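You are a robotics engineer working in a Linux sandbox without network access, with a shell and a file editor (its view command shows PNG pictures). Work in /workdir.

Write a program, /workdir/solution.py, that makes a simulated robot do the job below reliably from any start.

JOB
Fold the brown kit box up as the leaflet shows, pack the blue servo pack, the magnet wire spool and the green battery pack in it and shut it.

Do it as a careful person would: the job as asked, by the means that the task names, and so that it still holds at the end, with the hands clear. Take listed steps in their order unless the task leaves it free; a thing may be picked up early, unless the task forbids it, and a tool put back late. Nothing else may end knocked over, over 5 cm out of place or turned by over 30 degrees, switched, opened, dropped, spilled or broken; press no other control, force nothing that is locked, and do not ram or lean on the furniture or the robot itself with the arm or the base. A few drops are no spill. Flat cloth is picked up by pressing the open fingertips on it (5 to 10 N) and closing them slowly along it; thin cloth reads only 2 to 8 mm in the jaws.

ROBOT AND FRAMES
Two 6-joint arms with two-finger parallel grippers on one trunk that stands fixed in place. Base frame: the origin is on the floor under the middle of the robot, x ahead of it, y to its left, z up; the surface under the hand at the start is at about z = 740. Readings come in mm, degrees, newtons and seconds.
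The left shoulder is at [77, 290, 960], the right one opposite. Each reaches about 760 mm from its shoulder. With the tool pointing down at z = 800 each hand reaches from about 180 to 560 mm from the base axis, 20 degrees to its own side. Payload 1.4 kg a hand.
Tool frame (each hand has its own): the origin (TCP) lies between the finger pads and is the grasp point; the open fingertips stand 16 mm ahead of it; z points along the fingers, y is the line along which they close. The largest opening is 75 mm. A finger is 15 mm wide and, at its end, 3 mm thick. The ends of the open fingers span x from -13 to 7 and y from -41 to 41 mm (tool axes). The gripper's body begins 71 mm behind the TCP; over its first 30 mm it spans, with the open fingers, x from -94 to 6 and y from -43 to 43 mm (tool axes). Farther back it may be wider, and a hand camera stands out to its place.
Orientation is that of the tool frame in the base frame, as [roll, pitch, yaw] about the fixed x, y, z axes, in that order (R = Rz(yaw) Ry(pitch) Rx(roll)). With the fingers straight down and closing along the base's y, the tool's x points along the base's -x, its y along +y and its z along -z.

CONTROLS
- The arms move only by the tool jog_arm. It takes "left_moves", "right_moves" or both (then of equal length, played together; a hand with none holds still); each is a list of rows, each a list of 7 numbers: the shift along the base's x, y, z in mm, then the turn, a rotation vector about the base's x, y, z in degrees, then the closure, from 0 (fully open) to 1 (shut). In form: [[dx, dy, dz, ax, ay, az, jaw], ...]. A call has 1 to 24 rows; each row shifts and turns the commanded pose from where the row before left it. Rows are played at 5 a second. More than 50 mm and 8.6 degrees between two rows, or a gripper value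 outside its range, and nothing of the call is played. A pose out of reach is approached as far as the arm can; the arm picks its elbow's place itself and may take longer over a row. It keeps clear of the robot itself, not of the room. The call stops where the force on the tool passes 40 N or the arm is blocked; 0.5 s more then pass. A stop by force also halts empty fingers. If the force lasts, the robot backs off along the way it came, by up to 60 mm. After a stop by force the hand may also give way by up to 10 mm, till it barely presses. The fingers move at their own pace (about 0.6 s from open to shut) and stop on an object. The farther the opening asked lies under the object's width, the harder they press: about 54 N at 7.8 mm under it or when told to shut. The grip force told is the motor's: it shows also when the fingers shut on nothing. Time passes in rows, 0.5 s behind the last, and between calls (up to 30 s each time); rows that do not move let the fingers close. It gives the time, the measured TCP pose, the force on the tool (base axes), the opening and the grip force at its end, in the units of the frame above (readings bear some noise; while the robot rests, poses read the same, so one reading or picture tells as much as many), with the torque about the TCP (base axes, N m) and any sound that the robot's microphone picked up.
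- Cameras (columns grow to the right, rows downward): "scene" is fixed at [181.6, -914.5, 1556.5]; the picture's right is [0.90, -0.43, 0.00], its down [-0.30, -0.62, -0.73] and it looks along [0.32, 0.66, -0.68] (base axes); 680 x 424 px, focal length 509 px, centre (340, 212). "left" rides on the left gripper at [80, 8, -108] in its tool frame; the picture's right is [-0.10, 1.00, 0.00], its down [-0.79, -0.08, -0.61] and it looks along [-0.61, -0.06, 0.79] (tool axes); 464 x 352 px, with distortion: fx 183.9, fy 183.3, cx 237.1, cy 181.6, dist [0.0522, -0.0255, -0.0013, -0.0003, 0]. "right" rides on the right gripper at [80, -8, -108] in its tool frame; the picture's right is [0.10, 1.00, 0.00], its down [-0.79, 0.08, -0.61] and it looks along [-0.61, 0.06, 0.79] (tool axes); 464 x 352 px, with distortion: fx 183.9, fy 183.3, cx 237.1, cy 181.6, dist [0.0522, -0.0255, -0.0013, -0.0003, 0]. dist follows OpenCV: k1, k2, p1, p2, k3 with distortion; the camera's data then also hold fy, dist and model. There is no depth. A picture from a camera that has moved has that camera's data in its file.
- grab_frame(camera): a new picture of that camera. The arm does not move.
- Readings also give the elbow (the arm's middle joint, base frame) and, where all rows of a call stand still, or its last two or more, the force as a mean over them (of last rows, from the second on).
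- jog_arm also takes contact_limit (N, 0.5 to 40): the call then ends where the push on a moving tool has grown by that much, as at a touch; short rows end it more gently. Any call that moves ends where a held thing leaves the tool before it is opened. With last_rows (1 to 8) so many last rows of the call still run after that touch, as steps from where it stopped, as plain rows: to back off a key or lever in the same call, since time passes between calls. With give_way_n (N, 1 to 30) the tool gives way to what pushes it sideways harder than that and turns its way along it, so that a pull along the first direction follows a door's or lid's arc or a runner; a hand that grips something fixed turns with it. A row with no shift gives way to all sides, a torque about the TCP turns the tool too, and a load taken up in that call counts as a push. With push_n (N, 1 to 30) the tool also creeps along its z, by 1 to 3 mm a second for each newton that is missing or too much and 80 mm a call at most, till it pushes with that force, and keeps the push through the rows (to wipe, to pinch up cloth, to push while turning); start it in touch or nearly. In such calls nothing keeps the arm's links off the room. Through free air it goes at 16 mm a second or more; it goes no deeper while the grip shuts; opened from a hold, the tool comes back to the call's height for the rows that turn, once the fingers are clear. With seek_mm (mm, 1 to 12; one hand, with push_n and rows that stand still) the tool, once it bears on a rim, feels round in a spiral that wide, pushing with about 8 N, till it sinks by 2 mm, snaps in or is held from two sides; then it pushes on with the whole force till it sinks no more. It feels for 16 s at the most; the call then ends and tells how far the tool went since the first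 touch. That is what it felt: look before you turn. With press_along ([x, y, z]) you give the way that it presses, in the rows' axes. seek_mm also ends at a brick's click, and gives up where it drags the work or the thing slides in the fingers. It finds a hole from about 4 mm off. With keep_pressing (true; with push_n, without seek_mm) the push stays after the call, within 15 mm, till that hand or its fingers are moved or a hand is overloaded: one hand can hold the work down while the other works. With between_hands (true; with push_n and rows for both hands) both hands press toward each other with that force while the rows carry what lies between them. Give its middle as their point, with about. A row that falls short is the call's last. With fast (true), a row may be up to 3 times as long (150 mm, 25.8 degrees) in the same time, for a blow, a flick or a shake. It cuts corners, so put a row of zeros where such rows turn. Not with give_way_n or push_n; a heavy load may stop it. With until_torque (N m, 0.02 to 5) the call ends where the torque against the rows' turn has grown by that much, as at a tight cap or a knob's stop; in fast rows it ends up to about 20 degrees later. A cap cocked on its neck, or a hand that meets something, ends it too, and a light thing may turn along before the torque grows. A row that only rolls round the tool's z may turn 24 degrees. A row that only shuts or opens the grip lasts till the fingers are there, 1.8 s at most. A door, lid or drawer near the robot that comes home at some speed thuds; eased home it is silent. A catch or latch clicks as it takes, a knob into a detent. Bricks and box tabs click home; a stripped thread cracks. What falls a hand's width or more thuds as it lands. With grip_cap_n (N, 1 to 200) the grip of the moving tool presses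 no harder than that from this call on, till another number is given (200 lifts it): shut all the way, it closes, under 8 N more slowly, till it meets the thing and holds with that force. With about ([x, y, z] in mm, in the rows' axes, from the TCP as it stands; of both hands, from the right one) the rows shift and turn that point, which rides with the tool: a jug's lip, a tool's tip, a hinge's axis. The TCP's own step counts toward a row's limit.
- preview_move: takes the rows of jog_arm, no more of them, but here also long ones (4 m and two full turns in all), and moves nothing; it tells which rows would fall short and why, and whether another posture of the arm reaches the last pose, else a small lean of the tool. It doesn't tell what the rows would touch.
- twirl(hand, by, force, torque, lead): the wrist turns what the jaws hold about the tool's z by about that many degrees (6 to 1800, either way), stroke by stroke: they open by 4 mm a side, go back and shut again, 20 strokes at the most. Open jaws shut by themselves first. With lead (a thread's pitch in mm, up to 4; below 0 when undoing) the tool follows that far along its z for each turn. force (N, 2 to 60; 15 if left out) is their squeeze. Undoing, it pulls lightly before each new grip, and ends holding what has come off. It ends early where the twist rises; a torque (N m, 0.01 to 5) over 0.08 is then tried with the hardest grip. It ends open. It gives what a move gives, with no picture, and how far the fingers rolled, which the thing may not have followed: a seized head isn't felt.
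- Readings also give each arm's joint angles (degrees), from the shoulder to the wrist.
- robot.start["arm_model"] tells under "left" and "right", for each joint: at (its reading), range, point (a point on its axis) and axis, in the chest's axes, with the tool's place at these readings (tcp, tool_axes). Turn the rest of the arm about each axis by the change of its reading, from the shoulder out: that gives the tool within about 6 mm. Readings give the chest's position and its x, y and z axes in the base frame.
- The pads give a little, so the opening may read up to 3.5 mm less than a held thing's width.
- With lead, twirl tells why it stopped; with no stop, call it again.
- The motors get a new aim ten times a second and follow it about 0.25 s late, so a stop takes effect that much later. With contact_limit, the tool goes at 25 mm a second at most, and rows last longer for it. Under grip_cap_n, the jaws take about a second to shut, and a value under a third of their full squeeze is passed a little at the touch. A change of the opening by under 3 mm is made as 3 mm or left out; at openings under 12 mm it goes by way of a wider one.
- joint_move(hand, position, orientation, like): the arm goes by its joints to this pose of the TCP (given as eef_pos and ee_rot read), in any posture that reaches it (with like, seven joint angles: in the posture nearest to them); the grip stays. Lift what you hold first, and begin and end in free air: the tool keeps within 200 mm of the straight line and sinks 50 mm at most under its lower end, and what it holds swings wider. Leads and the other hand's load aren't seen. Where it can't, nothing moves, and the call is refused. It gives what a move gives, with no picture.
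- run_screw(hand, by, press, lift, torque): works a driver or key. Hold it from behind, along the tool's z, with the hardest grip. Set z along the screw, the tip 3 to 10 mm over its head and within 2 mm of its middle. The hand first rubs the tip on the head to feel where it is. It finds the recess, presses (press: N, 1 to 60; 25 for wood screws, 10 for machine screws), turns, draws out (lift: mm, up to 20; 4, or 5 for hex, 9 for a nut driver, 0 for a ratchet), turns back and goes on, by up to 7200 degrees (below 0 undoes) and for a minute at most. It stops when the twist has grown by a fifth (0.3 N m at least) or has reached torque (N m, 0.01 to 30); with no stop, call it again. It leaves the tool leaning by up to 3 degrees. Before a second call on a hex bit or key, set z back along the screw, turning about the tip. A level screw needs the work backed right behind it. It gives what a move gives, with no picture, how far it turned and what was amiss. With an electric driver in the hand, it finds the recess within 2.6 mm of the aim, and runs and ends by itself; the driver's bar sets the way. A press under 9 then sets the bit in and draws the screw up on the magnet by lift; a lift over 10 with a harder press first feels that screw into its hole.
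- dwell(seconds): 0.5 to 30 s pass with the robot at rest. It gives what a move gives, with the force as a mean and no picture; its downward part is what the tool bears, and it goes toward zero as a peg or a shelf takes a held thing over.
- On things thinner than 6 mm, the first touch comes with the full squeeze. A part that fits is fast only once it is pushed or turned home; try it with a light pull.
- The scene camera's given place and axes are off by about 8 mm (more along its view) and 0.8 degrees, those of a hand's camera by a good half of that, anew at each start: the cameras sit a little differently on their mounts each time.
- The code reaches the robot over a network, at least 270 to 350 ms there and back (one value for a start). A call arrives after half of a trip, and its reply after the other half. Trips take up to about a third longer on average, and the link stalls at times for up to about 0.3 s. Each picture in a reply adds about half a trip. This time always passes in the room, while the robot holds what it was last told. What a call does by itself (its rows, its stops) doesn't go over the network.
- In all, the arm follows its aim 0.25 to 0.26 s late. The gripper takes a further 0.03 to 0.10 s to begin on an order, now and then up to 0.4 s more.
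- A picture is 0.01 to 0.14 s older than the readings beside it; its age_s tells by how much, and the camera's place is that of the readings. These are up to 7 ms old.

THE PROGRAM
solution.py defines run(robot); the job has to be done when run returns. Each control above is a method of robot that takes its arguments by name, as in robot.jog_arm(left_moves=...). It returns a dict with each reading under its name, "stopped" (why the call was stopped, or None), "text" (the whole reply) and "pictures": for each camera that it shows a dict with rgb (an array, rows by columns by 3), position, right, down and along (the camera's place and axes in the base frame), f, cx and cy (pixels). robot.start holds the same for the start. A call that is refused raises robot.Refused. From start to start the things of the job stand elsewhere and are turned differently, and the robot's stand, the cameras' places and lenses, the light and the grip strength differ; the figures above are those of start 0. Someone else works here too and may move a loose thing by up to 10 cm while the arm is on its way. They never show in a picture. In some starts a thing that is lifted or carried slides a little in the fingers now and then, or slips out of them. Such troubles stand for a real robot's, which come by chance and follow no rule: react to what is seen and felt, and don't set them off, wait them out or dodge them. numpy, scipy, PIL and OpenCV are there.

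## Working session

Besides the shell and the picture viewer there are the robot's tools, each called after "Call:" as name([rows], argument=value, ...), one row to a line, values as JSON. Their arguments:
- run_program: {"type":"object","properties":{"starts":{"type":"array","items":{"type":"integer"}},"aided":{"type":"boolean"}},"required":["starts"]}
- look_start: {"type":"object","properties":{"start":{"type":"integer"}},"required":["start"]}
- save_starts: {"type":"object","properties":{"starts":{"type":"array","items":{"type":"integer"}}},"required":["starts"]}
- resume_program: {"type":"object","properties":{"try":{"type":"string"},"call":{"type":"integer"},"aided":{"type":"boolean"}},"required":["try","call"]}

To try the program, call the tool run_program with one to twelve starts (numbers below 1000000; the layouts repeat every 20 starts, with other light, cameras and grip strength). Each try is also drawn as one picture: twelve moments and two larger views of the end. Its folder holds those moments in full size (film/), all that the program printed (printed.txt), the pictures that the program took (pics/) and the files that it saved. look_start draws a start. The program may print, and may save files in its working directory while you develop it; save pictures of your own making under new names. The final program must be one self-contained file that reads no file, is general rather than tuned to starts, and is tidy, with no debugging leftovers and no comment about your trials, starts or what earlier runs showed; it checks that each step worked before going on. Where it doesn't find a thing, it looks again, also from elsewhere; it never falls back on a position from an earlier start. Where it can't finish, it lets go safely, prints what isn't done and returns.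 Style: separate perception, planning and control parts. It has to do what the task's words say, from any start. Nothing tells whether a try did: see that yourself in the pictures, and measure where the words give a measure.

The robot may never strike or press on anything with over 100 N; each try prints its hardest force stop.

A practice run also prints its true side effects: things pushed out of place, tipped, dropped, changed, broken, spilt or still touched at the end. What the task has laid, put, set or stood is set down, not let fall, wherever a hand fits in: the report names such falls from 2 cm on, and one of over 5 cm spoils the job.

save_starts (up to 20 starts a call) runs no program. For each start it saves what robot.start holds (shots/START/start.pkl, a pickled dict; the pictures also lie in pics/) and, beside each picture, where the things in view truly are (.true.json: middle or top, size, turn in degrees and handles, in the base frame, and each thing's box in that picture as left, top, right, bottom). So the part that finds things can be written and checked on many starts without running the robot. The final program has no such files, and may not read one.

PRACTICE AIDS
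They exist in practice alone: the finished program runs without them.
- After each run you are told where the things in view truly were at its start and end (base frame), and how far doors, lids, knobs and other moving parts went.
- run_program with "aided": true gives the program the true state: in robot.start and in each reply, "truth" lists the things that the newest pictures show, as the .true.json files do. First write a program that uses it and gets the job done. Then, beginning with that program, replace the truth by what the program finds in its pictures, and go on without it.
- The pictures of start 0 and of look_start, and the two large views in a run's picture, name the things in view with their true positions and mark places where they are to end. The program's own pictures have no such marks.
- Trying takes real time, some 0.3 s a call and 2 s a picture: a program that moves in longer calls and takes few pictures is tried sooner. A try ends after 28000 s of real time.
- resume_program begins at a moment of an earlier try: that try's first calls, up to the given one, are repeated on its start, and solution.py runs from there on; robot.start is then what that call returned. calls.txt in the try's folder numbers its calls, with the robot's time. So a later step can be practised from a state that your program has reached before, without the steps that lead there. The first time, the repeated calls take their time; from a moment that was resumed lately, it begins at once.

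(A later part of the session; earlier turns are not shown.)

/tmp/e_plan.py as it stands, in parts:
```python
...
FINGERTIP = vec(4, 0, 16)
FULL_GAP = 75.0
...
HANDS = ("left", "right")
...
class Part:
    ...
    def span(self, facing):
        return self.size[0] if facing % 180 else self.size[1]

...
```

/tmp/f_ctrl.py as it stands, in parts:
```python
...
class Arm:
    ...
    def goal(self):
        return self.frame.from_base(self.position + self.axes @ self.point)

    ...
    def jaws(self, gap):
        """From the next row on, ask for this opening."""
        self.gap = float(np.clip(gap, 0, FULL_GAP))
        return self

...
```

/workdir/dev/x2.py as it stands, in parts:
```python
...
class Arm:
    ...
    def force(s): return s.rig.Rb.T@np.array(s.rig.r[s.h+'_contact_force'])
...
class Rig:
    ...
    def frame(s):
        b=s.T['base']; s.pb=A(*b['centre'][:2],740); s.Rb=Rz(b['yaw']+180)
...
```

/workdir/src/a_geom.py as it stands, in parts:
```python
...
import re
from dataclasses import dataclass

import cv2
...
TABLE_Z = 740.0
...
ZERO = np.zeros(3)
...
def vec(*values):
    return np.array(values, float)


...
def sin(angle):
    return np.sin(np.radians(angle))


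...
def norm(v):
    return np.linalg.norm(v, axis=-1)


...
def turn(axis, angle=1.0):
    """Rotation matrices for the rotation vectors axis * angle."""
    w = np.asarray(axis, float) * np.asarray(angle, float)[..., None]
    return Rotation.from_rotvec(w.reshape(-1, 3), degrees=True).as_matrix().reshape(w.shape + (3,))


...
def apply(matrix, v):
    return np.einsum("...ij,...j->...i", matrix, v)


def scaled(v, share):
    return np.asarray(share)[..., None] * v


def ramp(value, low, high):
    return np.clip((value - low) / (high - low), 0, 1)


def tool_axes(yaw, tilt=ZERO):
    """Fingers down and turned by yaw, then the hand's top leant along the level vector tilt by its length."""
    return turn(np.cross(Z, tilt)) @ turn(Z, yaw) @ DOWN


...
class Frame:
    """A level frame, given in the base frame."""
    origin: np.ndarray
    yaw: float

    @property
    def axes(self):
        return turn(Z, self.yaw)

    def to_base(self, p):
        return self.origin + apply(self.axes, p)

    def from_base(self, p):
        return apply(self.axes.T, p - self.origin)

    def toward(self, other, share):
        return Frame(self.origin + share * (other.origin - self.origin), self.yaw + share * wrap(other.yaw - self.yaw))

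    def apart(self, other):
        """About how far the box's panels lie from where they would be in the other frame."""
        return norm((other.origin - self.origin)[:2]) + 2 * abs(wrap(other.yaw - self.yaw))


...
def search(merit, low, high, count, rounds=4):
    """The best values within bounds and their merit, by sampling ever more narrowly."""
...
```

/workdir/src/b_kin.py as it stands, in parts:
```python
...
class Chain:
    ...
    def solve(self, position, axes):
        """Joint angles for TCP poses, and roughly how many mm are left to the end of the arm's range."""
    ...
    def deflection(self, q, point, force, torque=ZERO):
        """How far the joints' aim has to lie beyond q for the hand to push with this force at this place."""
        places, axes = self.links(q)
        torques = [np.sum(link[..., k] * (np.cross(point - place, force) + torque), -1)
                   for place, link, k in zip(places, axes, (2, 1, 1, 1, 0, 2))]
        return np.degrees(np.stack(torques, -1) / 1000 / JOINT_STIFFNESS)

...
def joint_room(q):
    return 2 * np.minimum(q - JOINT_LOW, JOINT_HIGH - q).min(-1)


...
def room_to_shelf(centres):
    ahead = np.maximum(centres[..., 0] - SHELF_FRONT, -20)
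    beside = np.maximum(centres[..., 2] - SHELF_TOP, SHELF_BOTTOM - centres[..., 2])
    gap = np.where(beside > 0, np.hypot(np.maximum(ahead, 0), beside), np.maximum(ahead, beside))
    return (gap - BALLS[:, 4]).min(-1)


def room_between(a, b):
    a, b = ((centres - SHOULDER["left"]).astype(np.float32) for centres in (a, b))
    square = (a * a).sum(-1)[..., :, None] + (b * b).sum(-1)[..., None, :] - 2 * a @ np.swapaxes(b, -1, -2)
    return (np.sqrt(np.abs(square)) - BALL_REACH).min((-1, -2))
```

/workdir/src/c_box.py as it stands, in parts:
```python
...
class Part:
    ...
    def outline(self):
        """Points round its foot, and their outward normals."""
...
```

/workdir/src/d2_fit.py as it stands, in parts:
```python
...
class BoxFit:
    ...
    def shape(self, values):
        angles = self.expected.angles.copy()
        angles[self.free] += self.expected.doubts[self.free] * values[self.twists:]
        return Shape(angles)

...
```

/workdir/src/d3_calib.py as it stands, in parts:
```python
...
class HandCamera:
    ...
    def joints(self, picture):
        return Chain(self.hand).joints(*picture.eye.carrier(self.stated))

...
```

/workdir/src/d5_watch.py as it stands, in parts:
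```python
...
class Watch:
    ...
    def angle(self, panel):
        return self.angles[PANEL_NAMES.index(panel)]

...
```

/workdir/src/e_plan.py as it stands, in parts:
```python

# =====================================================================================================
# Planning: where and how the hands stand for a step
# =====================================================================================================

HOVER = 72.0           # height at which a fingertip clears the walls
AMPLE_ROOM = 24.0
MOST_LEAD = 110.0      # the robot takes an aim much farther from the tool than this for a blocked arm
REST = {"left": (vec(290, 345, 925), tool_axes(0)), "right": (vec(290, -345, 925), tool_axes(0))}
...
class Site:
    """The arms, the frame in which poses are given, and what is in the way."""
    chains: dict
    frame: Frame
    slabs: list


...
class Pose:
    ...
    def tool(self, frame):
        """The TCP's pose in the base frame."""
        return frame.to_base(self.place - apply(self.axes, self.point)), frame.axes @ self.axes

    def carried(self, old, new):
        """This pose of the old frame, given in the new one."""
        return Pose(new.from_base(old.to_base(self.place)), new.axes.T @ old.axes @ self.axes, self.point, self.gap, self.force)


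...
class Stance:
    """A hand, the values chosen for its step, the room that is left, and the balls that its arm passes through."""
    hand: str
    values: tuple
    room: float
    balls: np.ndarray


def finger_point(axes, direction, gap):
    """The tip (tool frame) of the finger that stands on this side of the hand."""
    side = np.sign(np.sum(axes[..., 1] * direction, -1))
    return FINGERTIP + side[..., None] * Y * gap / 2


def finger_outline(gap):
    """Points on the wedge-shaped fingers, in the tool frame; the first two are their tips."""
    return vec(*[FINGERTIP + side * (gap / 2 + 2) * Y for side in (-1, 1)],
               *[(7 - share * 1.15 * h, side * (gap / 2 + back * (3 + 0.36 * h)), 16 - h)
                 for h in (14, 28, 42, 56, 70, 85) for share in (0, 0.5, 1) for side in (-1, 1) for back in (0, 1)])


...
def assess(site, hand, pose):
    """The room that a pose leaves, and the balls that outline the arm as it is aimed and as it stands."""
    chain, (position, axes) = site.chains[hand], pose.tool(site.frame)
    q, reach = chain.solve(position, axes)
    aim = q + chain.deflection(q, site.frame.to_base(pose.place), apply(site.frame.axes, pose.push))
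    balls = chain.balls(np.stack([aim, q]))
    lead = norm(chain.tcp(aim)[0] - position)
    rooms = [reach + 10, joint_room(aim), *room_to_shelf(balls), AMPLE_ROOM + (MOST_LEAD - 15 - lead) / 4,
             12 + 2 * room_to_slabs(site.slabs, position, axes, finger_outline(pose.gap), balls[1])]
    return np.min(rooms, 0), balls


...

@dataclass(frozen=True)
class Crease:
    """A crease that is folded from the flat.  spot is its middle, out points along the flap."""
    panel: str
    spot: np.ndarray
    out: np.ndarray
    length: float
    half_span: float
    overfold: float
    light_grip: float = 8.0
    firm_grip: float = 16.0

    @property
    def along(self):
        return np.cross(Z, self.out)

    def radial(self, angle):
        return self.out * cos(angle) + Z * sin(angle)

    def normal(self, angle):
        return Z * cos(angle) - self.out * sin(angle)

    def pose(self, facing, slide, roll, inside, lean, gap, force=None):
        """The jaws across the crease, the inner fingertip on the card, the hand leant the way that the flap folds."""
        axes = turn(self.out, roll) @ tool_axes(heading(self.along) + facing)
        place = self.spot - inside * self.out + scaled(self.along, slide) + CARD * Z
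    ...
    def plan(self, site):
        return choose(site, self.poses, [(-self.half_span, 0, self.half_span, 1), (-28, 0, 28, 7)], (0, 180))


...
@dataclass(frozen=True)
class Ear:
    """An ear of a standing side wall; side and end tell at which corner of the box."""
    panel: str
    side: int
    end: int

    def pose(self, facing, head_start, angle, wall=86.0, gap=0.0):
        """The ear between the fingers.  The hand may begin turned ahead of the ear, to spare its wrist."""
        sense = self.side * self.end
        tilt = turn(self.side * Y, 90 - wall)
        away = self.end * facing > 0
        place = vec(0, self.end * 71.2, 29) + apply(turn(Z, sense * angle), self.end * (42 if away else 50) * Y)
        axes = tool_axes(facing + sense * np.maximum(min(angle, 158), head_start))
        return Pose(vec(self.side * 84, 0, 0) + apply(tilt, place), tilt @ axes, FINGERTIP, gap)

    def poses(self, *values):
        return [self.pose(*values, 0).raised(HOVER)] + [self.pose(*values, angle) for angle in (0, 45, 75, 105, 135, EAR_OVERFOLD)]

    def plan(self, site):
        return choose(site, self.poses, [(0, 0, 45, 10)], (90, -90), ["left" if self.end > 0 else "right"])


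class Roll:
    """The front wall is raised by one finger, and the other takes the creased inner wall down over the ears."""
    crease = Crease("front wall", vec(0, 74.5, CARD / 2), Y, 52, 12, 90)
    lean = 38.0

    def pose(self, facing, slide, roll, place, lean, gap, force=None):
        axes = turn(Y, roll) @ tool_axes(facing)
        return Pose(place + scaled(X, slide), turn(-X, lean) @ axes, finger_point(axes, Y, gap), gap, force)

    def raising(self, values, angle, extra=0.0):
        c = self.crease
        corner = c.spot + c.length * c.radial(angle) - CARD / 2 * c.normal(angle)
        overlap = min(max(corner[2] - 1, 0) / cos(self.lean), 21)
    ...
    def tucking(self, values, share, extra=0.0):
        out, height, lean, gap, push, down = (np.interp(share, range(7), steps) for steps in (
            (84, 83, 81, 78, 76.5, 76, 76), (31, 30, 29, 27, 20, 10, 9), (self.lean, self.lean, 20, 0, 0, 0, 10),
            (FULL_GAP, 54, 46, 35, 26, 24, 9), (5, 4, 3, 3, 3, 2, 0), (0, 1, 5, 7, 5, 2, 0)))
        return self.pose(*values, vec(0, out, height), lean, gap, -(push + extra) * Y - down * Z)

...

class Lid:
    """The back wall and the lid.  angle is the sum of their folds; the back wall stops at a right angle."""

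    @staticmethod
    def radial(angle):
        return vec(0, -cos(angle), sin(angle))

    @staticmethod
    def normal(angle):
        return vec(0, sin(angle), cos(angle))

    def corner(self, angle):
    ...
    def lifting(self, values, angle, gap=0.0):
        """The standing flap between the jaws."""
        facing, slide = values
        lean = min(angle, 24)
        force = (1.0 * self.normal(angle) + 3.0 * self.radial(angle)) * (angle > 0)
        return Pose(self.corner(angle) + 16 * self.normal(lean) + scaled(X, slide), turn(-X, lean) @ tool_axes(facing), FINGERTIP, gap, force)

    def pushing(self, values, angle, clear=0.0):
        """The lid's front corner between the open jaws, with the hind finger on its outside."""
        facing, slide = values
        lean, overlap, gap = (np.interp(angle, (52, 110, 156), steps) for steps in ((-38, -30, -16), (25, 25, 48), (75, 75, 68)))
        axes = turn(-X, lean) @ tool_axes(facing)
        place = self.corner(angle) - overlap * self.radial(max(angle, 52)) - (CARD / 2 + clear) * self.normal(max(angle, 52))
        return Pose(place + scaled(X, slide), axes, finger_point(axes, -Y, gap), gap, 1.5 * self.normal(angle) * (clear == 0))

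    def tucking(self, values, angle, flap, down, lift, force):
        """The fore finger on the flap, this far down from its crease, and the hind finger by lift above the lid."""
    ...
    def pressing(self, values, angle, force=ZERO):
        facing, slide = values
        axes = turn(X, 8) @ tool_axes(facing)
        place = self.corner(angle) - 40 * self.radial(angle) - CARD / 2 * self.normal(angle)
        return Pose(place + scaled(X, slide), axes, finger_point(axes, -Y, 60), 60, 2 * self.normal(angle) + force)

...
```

```bash
cd /workdir; python - <<'E'
s=open('src/a_geom.py').read()
s=s.replace('return apply(self.axes.T, p - self.origin)','return apply(turn(Z, -self.yaw), p - self.origin)')
s=s.replace('return Frame(self.origin + share * (other.origin - self.origin)','return Frame(self.origin + scaled(other.origin - self.origin, share)')
s=s.replace('return norm((other.origin - self.origin)[:2])','return norm((other.origin - self.origin)[..., :2])')
s=s.replace('"""A level frame, given in the base frame."""','"""A level frame, or a stack of them, given in the base frame."""')
open('src/a_geom.py','w').write(s)
E
cat > src/e1_room.py <<'E'


# =====================================================================================================
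# Planning: room for the arms
# =====================================================================================================

HOVER = 72.0           # height at which a fingertip clears the walls
AMPLE_ROOM, FAIR_ROOM, LEAST_ROOM = 24.0, 10.0, -12.0
MOST_LEAD = 110.0      # the robot takes an aim much farther from the tool than this for a blocked arm
REST = {"left": (vec(290, 345, 925), tool_axes(0)), "right": (vec(290, -345, 925), tool_axes(0))}
NOTHING = np.zeros((0, 3))


def other_hand(hand):
    return "left" if hand == "right" else "right"


@dataclass
class Site:
    """The arms, the frame in which poses are given, and what is in the way."""
    chains: dict
    frame: Frame
    slabs: list


@dataclass
class Pose:
    """A point of the hand at a place, where it pushes with a force.  load outlines a part between the jaws."""
    place: np.ndarray
    axes: np.ndarray
    point: np.ndarray
    gap: float = 0.0
    force: np.ndarray = None
    load: np.ndarray = None

    @property
    def push(self):
        return ZERO if self.force is None else self.force

    def raised(self, height):
        return Pose(self.place * vec(1, 1, 0) + height * Z, self.axes, self.point, self.gap)

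    def tool(self, frame):
        """The TCP's pose in the base frame."""
        return frame.to_base(self.place - apply(self.axes, self.point)), frame.axes @ self.axes

    def moved(self, old, new):
        """This pose of the old frame, given in the new one."""
        return Pose(new.from_base(old.to_base(self.place)), turn(Z, old.yaw - new.yaw) @ self.axes, self.point, self.gap)


@dataclass
class Stance:
    """A hand, the values chosen for its step, the room that is left, and the balls that its arm passes through."""
    hand: str
    values: tuple
    room: float
    balls: np.ndarray


class Step:
    """Something that a hand does.  poses(kind, *values) lists poses that it passes through; each value has a range
    (least, best, most, the room that it is worth to stay at the best)."""
    hands, kinds, ranges = HANDS, (0, 180), ()

    def poses(self, kind, *values):
        raise NotImplementedError

    def cost(self, values):
        low, best, high, worth = vec(*self.ranges).T
        return (worth * ((values - best) / np.maximum(high - best, best - low)) ** 2).sum(-1)


def finger_point(axes, direction, gap):
    """The tip (tool frame) of the finger that stands on this side of the hand."""
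    side = np.sign(np.sum(axes[..., 1] * direction, -1))
    return FINGERTIP + side[..., None] * Y * gap / 2


def finger_outline(gap):
    """Points on the wedge-shaped fingers, in the tool frame; the first two are their tips."""
    return vec(*[FINGERTIP + side * (gap / 2 + 2) * Y for side in (-1, 1)],
               *[(7 - share * 1.15 * h, side * (gap / 2 + back * (3 + 0.36 * h)), 16 - h)
                 for h in (14, 28, 42, 56, 70, 85) for share in (0, 0.5, 1) for side in (-1, 1) for back in (0, 1)])


def room_to_slabs(slabs, points, radii=0.0):
    return reduce(np.minimum, [(slab.room(points) - radii).min(-1) for slab in slabs], np.full(points.shape[:-2], 99.0))


def arm_clearance(slabs, position, axes, outline, balls):
    """How far an arm and the outline of its hand stay from the slabs and, but for the fingertips, from the table."""
    points = np.concatenate([position[..., None, :] + outline @ np.swapaxes(axes, -1, -2), balls[..., BEHIND_FINGERS, :]], -2)
    radii = np.r_[np.zeros(len(outline)), BALLS[BEHIND_FINGERS, 4]]
    return np.minimum(room_to_slabs(slabs, points, radii), (points[..., 2] - radii - TABLE_Z)[..., 2:].min(-1))


def assess(site, hand, pose):
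    """The room that a pose leaves, and the balls that outline the arm as it is aimed and as it stands."""
    chain, (position, axes) = site.chains[hand], pose.tool(site.frame)
    q, reach = chain.solve(position, axes)
    aim = q + chain.deflection(q, site.frame.to_base(pose.place), apply(site.frame.axes, pose.push))
    balls = chain.balls(np.stack([aim, q]))
    clearance = arm_clearance(site.slabs, position, axes, finger_outline(pose.gap), balls[1])
    if pose.load is not None:
        clearance = np.minimum(clearance, room_to_slabs(site.slabs, site.frame.to_base(pose.load)))
    lead = norm(chain.tcp(aim)[0] - position)
    rooms = [reach + 10, joint_room(aim), *room_to_shelf(balls), AMPLE_ROOM + (MOST_LEAD - 15 - lead) / 4, 12 + 2 * clearance]
    return np.min(rooms, 0), balls


def room_for(site, step, hand, kind, values, avoid=()):
    """The room that a step leaves for a stack of values; avoid lists the other arm's balls in its poses."""
    rooms, balls = zip(*[assess(site, hand, pose) for pose in step.poses(kind, *values.T)])
    rooms += tuple(room_between(own, other[:, None]).min(0) for own in balls for other in avoid)
    return np.minimum(reduce(np.minimum, rooms), AMPLE_ROOM)


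def choose(site, step, hands=None, avoid=()):
    """The stance that suits a step best."""
    low, _, high, _ = vec(*step.ranges).T
    options = [(*search(lambda values: room_for(site, step, hand, kind, values, avoid) - step.cost(values), low, high, 20 + 20 * len(low)),
                hand, kind) for hand in hands or step.hands for kind in step.kinds]
    found, _, hand, kind = max(options, key=lambda option: option[1])
    values = (kind, *map(np.asarray, found))
    return Stance(hand, values, room_for(site, step, hand, kind, found[None], avoid)[0],
                  np.array([assess(site, hand, pose)[1] for pose in step.poses(*values)]))


def rate_stations(site, steps, stations):
    """How well the worst of some steps could be done with the box at each station (x, y, yaw)."""
    site = Site(site.chains, station_frame(stations), site.slabs)
    merits = [np.full(len(stations), AMPLE_ROOM)]
    for step in steps:
        low, _, high, _ = vec(*step.ranges).T
        shares = np.stack([np.arange(12) / 11, (np.arange(12) * 0.382 + 0.5) % 1], -1)
        values = low + (high - low) * shares[:, ::-1][:, -len(low):]
        merits.append(np.max([room_for(site, step, hand, kind, values) - step.cost(values)
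                              for hand in step.hands for kind in step.kinds], (0, 2)))
    return np.min(merits, 0)


def station_frame(stations):
    return Frame((stations * vec(1, 1, 0) + TABLE_Z * Z)[..., None, :], stations[..., 2:])


def choose_station(site, outline, steps, later=()):
    """A frame to which the box can be slid, with more room for steps and if it may be for later ones; None if
    it is best left where it is."""
    here = np.r_[site.frame.origin[:2], site.frame.yaw][None]

    def free(stations, count):
        path = site.frame.toward(station_frame(stations), vec(0, 0.25, 0.5, 0.75, 1)[:, None, None])
        rooms = np.array([room_to_slabs([slab], path.to_base(outline)) for slab in site.slabs])
        return stations[((rooms.min(1) > np.minimum(rooms[:, 0], 2) - 3) & (rooms[:, -1] > 2)).all(0)][:count]

    def merit(stations):
        way = site.frame.apart(station_frame(stations))[:, 0]
        return rate_stations(site, steps, stations) + 0.3 * np.maximum(rate_stations(site, later, stations), -10) - way / 80

    if rate_stations(site, steps, here)[0] >= FAIR_ROOM:
        return None
    random = np.random.default_rng(0)
    stations = np.vstack([here, free(random.uniform((280, -130, -25), (440, 160, 35), (4000, 3)), 70)])
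    best = stations[np.argsort(-merit(stations))[:5]]
    stations = np.vstack([here, best, free(best[random.integers(len(best), size=300)] + random.normal(size=(300, 3)) * (10, 14, 4), 45)])
    merits = merit(stations)
    x, y, yaw = stations[merits.argmax()]
    return Frame(vec(x, y, TABLE_Z), yaw) if merits.max() > merits[0] + 3 else None


def plan_route(site, hand, start, goal, other, outline):
    """Postures that lead from start to goal, over the slabs and around the other arm's balls; None if there are
    none.  outline holds the points of the fingers and of what they carry."""
    chain, lifts = site.chains[hand], np.arange(0, 170, 12.0)
    rest = chain.joints(*REST[hand])
    routes = []
    for via in ([], [(start + goal + 2 * rest) / 4], [np.r_[(goal + rest)[:3] / 2, goal[3:]]], [rest]):
        corners = [start, *via, goal]
        position, axes = chain.tcp(np.vstack([np.linspace(a, b, 14, endpoint=False) for a, b in zip(corners, corners[1:])] + [goal]))
        way = np.r_[0, np.cumsum(norm(np.diff(position, axis=0)))]
        q, reach = chain.solve(position + scaled(Z, lifts)[:, None], axes)
        balls = chain.balls(q)
        clearance = arm_clearance(site.slabs, position + scaled(Z, lifts)[:, None], axes, outline, balls)
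        wanted = 4 + 14 * ramp(np.minimum(way, way[-1] - way), 10, 70)
        rooms = np.min([reach + 18, room_between(balls, other), room_to_shelf(balls) + 4, 12 + 2 * (clearance - wanted)], 0)
        needed = lifts[np.minimum(rooms, 12).argmax(0)]
        lift = (needed - 0.8 * np.maximum(np.abs(way - way[:, None]) - 15, 0)).max(1)
        room = rooms[np.searchsorted(lifts, lift - 1), np.arange(len(way))][2:-2].min()
        routes.append((min(room, 12) - way[-1] / 300, room, np.vstack([chain.joints(position + scaled(Z, lift), axes), goal])))
        if room >= 12:
            break
    _, room, route = max(routes, key=lambda option: option[0])
    return route if room > LEAST_ROOM else None


def viewpoints(site, hand, spot, other):
    """Poses from which a hand's camera can look at a spot."""
    poses = [Pose(spot * vec(1, 1, 0) + apply(turn(Z, yaw), vec(-back, 0, height)), tool_axes(yaw), FINGERTIP, FULL_GAP)
             for yaw in range(-140, 141, 40) for back, height in ((0, 105), (80, 125), (60, 205))]
    rated = [(pose, *assess(site, hand, pose)) for pose in poses]
    return [pose for pose, room, balls in rated if min(room - 8, room_between(balls[1], other)) > FAIR_ROOM]
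E
python - <<'E'
s=open('/workdir/src/e_plan.py').read()
s='''

# =====================================================================================================
# Planning: the poses of the steps, in the box frame
# =====================================================================================================

'''+s[s.index('@dataclass(frozen=True)\nclass Crease'):]
s=s.replace('''class Crease:
    """A crease that is folded from the flat.  spot is its middle, out points along the flap."""''','''class Crease(Step):
    """A crease that is folded from the flat.  spot is its middle, out points along the flap.  Card springs back,
    so it is bent to overfold, and has to come to rest at enough."""''')
s=s.replace('''    overfold: float
    light_grip: float = 8.0
    firm_grip: float = 16.0
''','''    overfold: float
    enough: float
    light_grip: float = 8.0
    firm_grip: float = 16.0
    widest: float = 99.0

    @property
    def ranges(self):
        return (-self.half_span, 0, self.half_span, 1), (-28, 0, 28, 7)
''')
import re
s=re.sub(r'\n    def plan(_\w+)?\(self, site(, works)?\):\n(        .*\n|\n(?=        ))+','',s)
s=s.replace('''class Ear:''','class Ear(Step):').replace('''    side: int
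    end: int
''','''    side: int
    end: int
    kinds, ranges = (90, -90), ((0, 0, 45, 10),)

    @property
    def wall(self):
        return PANELS[self.panel].parent
''')
s=s.replace('class Roll:','class Roll(Step):').replace('''CARD / 2), Y, 52, 12, 90)
    lean = 38.0
''','''CARD / 2), Y, 52, 12, 90, 85)
    ranges = (-10, 0, 10, 4), (-20, 0, 20, 10)
    lean = 38.0
''')
s=s.replace('class Lid:','class Lid(Step):').replace('''the back wall stops at a right angle."""
''','''the back wall stops at a right angle."""
    hands, ranges = ("right",), ((-35, 0, 35, 4),)
''')
s=s[:s.index('@dataclass(frozen=True)\nclass Hold')]+'''class LidRaising(Lid):
    def poses(self, *values):
        return [self.lifting(values, 0, 36).raised(HOVER), self.lifting(values, 0), self.lifting(values, 52),
                self.pushing(values, 20, 15), self.pushing(values, 108)]


class LidShutting(Lid):
    def poses(self, *values):
        return [self.pushing(values, 42, 15), self.pushing(values, 110), self.tucking(values, 159, 100, 33, 0, -2 * Y), self.pressing(values, 180)]


@dataclass(frozen=True)
class Hold(Step):
    """The shut fingers press the card down, within spread of a spot."""
    spot: np.ndarray
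    spread: tuple
    force: float
    kinds = (0,)

    @property
    def ranges(self):
        return [(-s, 0, s, 3) for s in self.spread] + [(-170, 0, 170, 1), (-28, 0, 28, 4), (-28, 0, 28, 4)]

    def poses(self, _, x, y, yaw, lean_x, lean_y):
        pose = Pose(self.spot + scaled(X, x) + scaled(Y, y) + CARD * Z, tool_axes(yaw, scaled(X, lean_x) + scaled(Y, lean_y)),
                    FINGERTIP, 0, -self.force * Z)
        return [pose.raised(HOVER), pose]


@dataclass(frozen=True)
class Tow(Step):
    """A standing wall is pinched, and the box slid from one frame to another.  The kind tells the wall and which
    way the hand faces."""
    kinds: tuple = field()
    start: Frame
    goal: Frame
    ranges = (-25, 0, 25, 3), (-25, 0, 25, 5)
    WALLS = {"far side": (vec(86, 0, 30), 90), "near side": (vec(-86, 0, 30), 90), "front wall": (vec(0, 71.2, 32), 0)}

    def grip(self, kind, slide, lean, gap=0.0):
        (place, facing), flip = self.WALLS[kind[0]], kind[1]
        return Pose(place + scaled(turn(Z, facing) @ X, slide), tool_axes(facing + flip) @ turn(Y, lean), FINGERTIP, gap)

    def poses(self, *values):
        grip = self.grip(*values, 36)
        return [grip.raised(HOVER), grip, grip.moved(self.goal, self.start), grip.moved(self.goal, self.start).raised(HOVER)]


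@dataclass(frozen=True)
class Carry(Step):
    """A part is taken from one frame and set down near another; the kind tells how the jaws are turned to it at
    either.  The hand leans about the line of closing, and at first a little across it."""
    part: Part
    source: Frame
    target: Frame
    leeway: tuple
    kinds: tuple = field()

    @property
    def ranges(self):
        along, across, turning = self.leeway
        spin = (-180, 0, 180, 0) if self.part.round else (-6, 0, 6, 3)
        return (-25, 0, 52, 8), (-7, 0, 7, 8), spin, (-along, 0, along, 6), (-across, 0, across, 6), (-turning, 0, turning, 4)

    def grip(self, place, yaw, lean, cross, gap):
        ahead = apply(turn(Z, yaw), -X)
        axes = turn(ahead, cross) @ tool_axes(yaw) @ turn(Y, -lean)
        tips = place - scaled(ahead, 8 * np.tan(np.radians(lean - 25))) + scaled(Z, 4 + gap / 2 * np.abs(sin(cross)))
        return Pose(tips, axes, FINGERTIP, gap)

    def taking(self, kind, lean, cross, spin, *_):
        """In the source's frame."""
        return self.grip(ZERO, kind[0] + spin, lean, cross, min(self.part.span(kind[0]) + 24, FULL_GAP))

    def setting(self, kind, lean, _cross, _spin, x, y, yaw):
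        """In the target's frame."""
        place = scaled(X, x) + scaled(Y, y)
        pose = self.grip(place, kind[1] + yaw, lean, 0 * lean, self.part.span(kind[0]) + 9)
        pose.load = place[..., None, :] + apply(turn(Z, yaw + kind[1] - kind[0])[..., None, :, :], self.part.outline()[0]) + 10 * Z
        return pose

    def poses(self, *values):
        taking, setting = self.taking(*values).moved(self.source, self.target), self.setting(*values)
        return [taking.raised(HOVER), taking, setting.raised(HOVER + 8), setting]
'''
open('/workdir/src/e2_steps.py','w').write(s)
s=open('/workdir/src/a_geom.py').read()
s=s.replace('from dataclasses import dataclass\n','from dataclasses import dataclass, field\nfrom functools import reduce\n')
open('/workdir/src/a_geom.py','w').write(s)
E
rm src/e_plan.py; sed -n 1,75p src/e2_steps.py
```

```text
# =====================================================================================================
# Planning: the poses of the steps, in the box frame
# =====================================================================================================

@dataclass(frozen=True)
class Crease(Step):
    """A crease that is folded from the flat.  spot is its middle, out points along the flap.  Card springs back,
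    so it is bent to overfold, and has to come to rest at enough."""
    panel: str
    spot: np.ndarray
    out: np.ndarray
    length: float
    half_span: float
    overfold: float
    enough: float
    light_grip: float = 8.0
    firm_grip: float = 16.0
    widest: float = 99.0

    @property
    def ranges(self):
        return (-self.half_span, 0, self.half_span, 1), (-28, 0, 28, 7)

    @property
    def along(self):
        return np.cross(Z, self.out)

    def radial(self, angle):
        return self.out * cos(angle) + Z * sin(angle)

    def normal(self, angle):
        return Z * cos(angle) - self.out * sin(angle)

    def pose(self, facing, slide, roll, inside, lean, gap, force=None):
        """The jaws across the crease, the inner fingertip on the card, the hand leant the way that the flap folds."""
        axes = turn(self.out, roll) @ tool_axes(heading(self.along) + facing)
        place = self.spot - inside * self.out + scaled(self.along, slide) + CARD * Z
        return Pose(place, turn(-self.along, lean) @ axes, finger_point(axes, -self.out, gap), gap, force)

    def poses(self, *values):
        inside = FULL_GAP - 8 - self.length
        return [self.pose(*values, inside, 0, FULL_GAP).raised(HOVER), self.pose(*values, inside, 0, FULL_GAP, -24 * Z - 6 * self.out),
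                self.pose(*values, 10, 40, 50, -22 * Z - 6 * self.out), self.pose(*values, inside + 10, 47, 25, -14 * Z)]


EAR_OVERFOLD = 166.0


@dataclass(frozen=True)
class Ear(Step):
    """An ear of a standing side wall; side and end tell at which corner of the box."""
    panel: str
    side: int
    end: int
    kinds, ranges = (90, -90), ((0, 0, 45, 10),)

    @property
    def wall(self):
        return PANELS[self.panel].parent

    def pose(self, facing, head_start, angle, wall=86.0, gap=0.0):
        """The ear between the fingers.  The hand may begin turned ahead of the ear, to spare its wrist."""
        sense = self.side * self.end
        tilt = turn(self.side * Y, 90 - wall)
        away = self.end * facing > 0
        place = vec(0, self.end * 71.2, 29) + apply(turn(Z, sense * angle), self.end * (42 if away else 50) * Y)
        axes = tool_axes(facing + sense * np.maximum(min(angle, 158), head_start))
        return Pose(vec(self.side * 84, 0, 0) + apply(tilt, place), tilt @ axes, FINGERTIP, gap)

    def poses(self, *values):
        return [self.pose(*values, 0).raised(HOVER)] + [self.pose(*values, angle) for angle in (0, 45, 75, 105, 135, EAR_OVERFOLD)]
```

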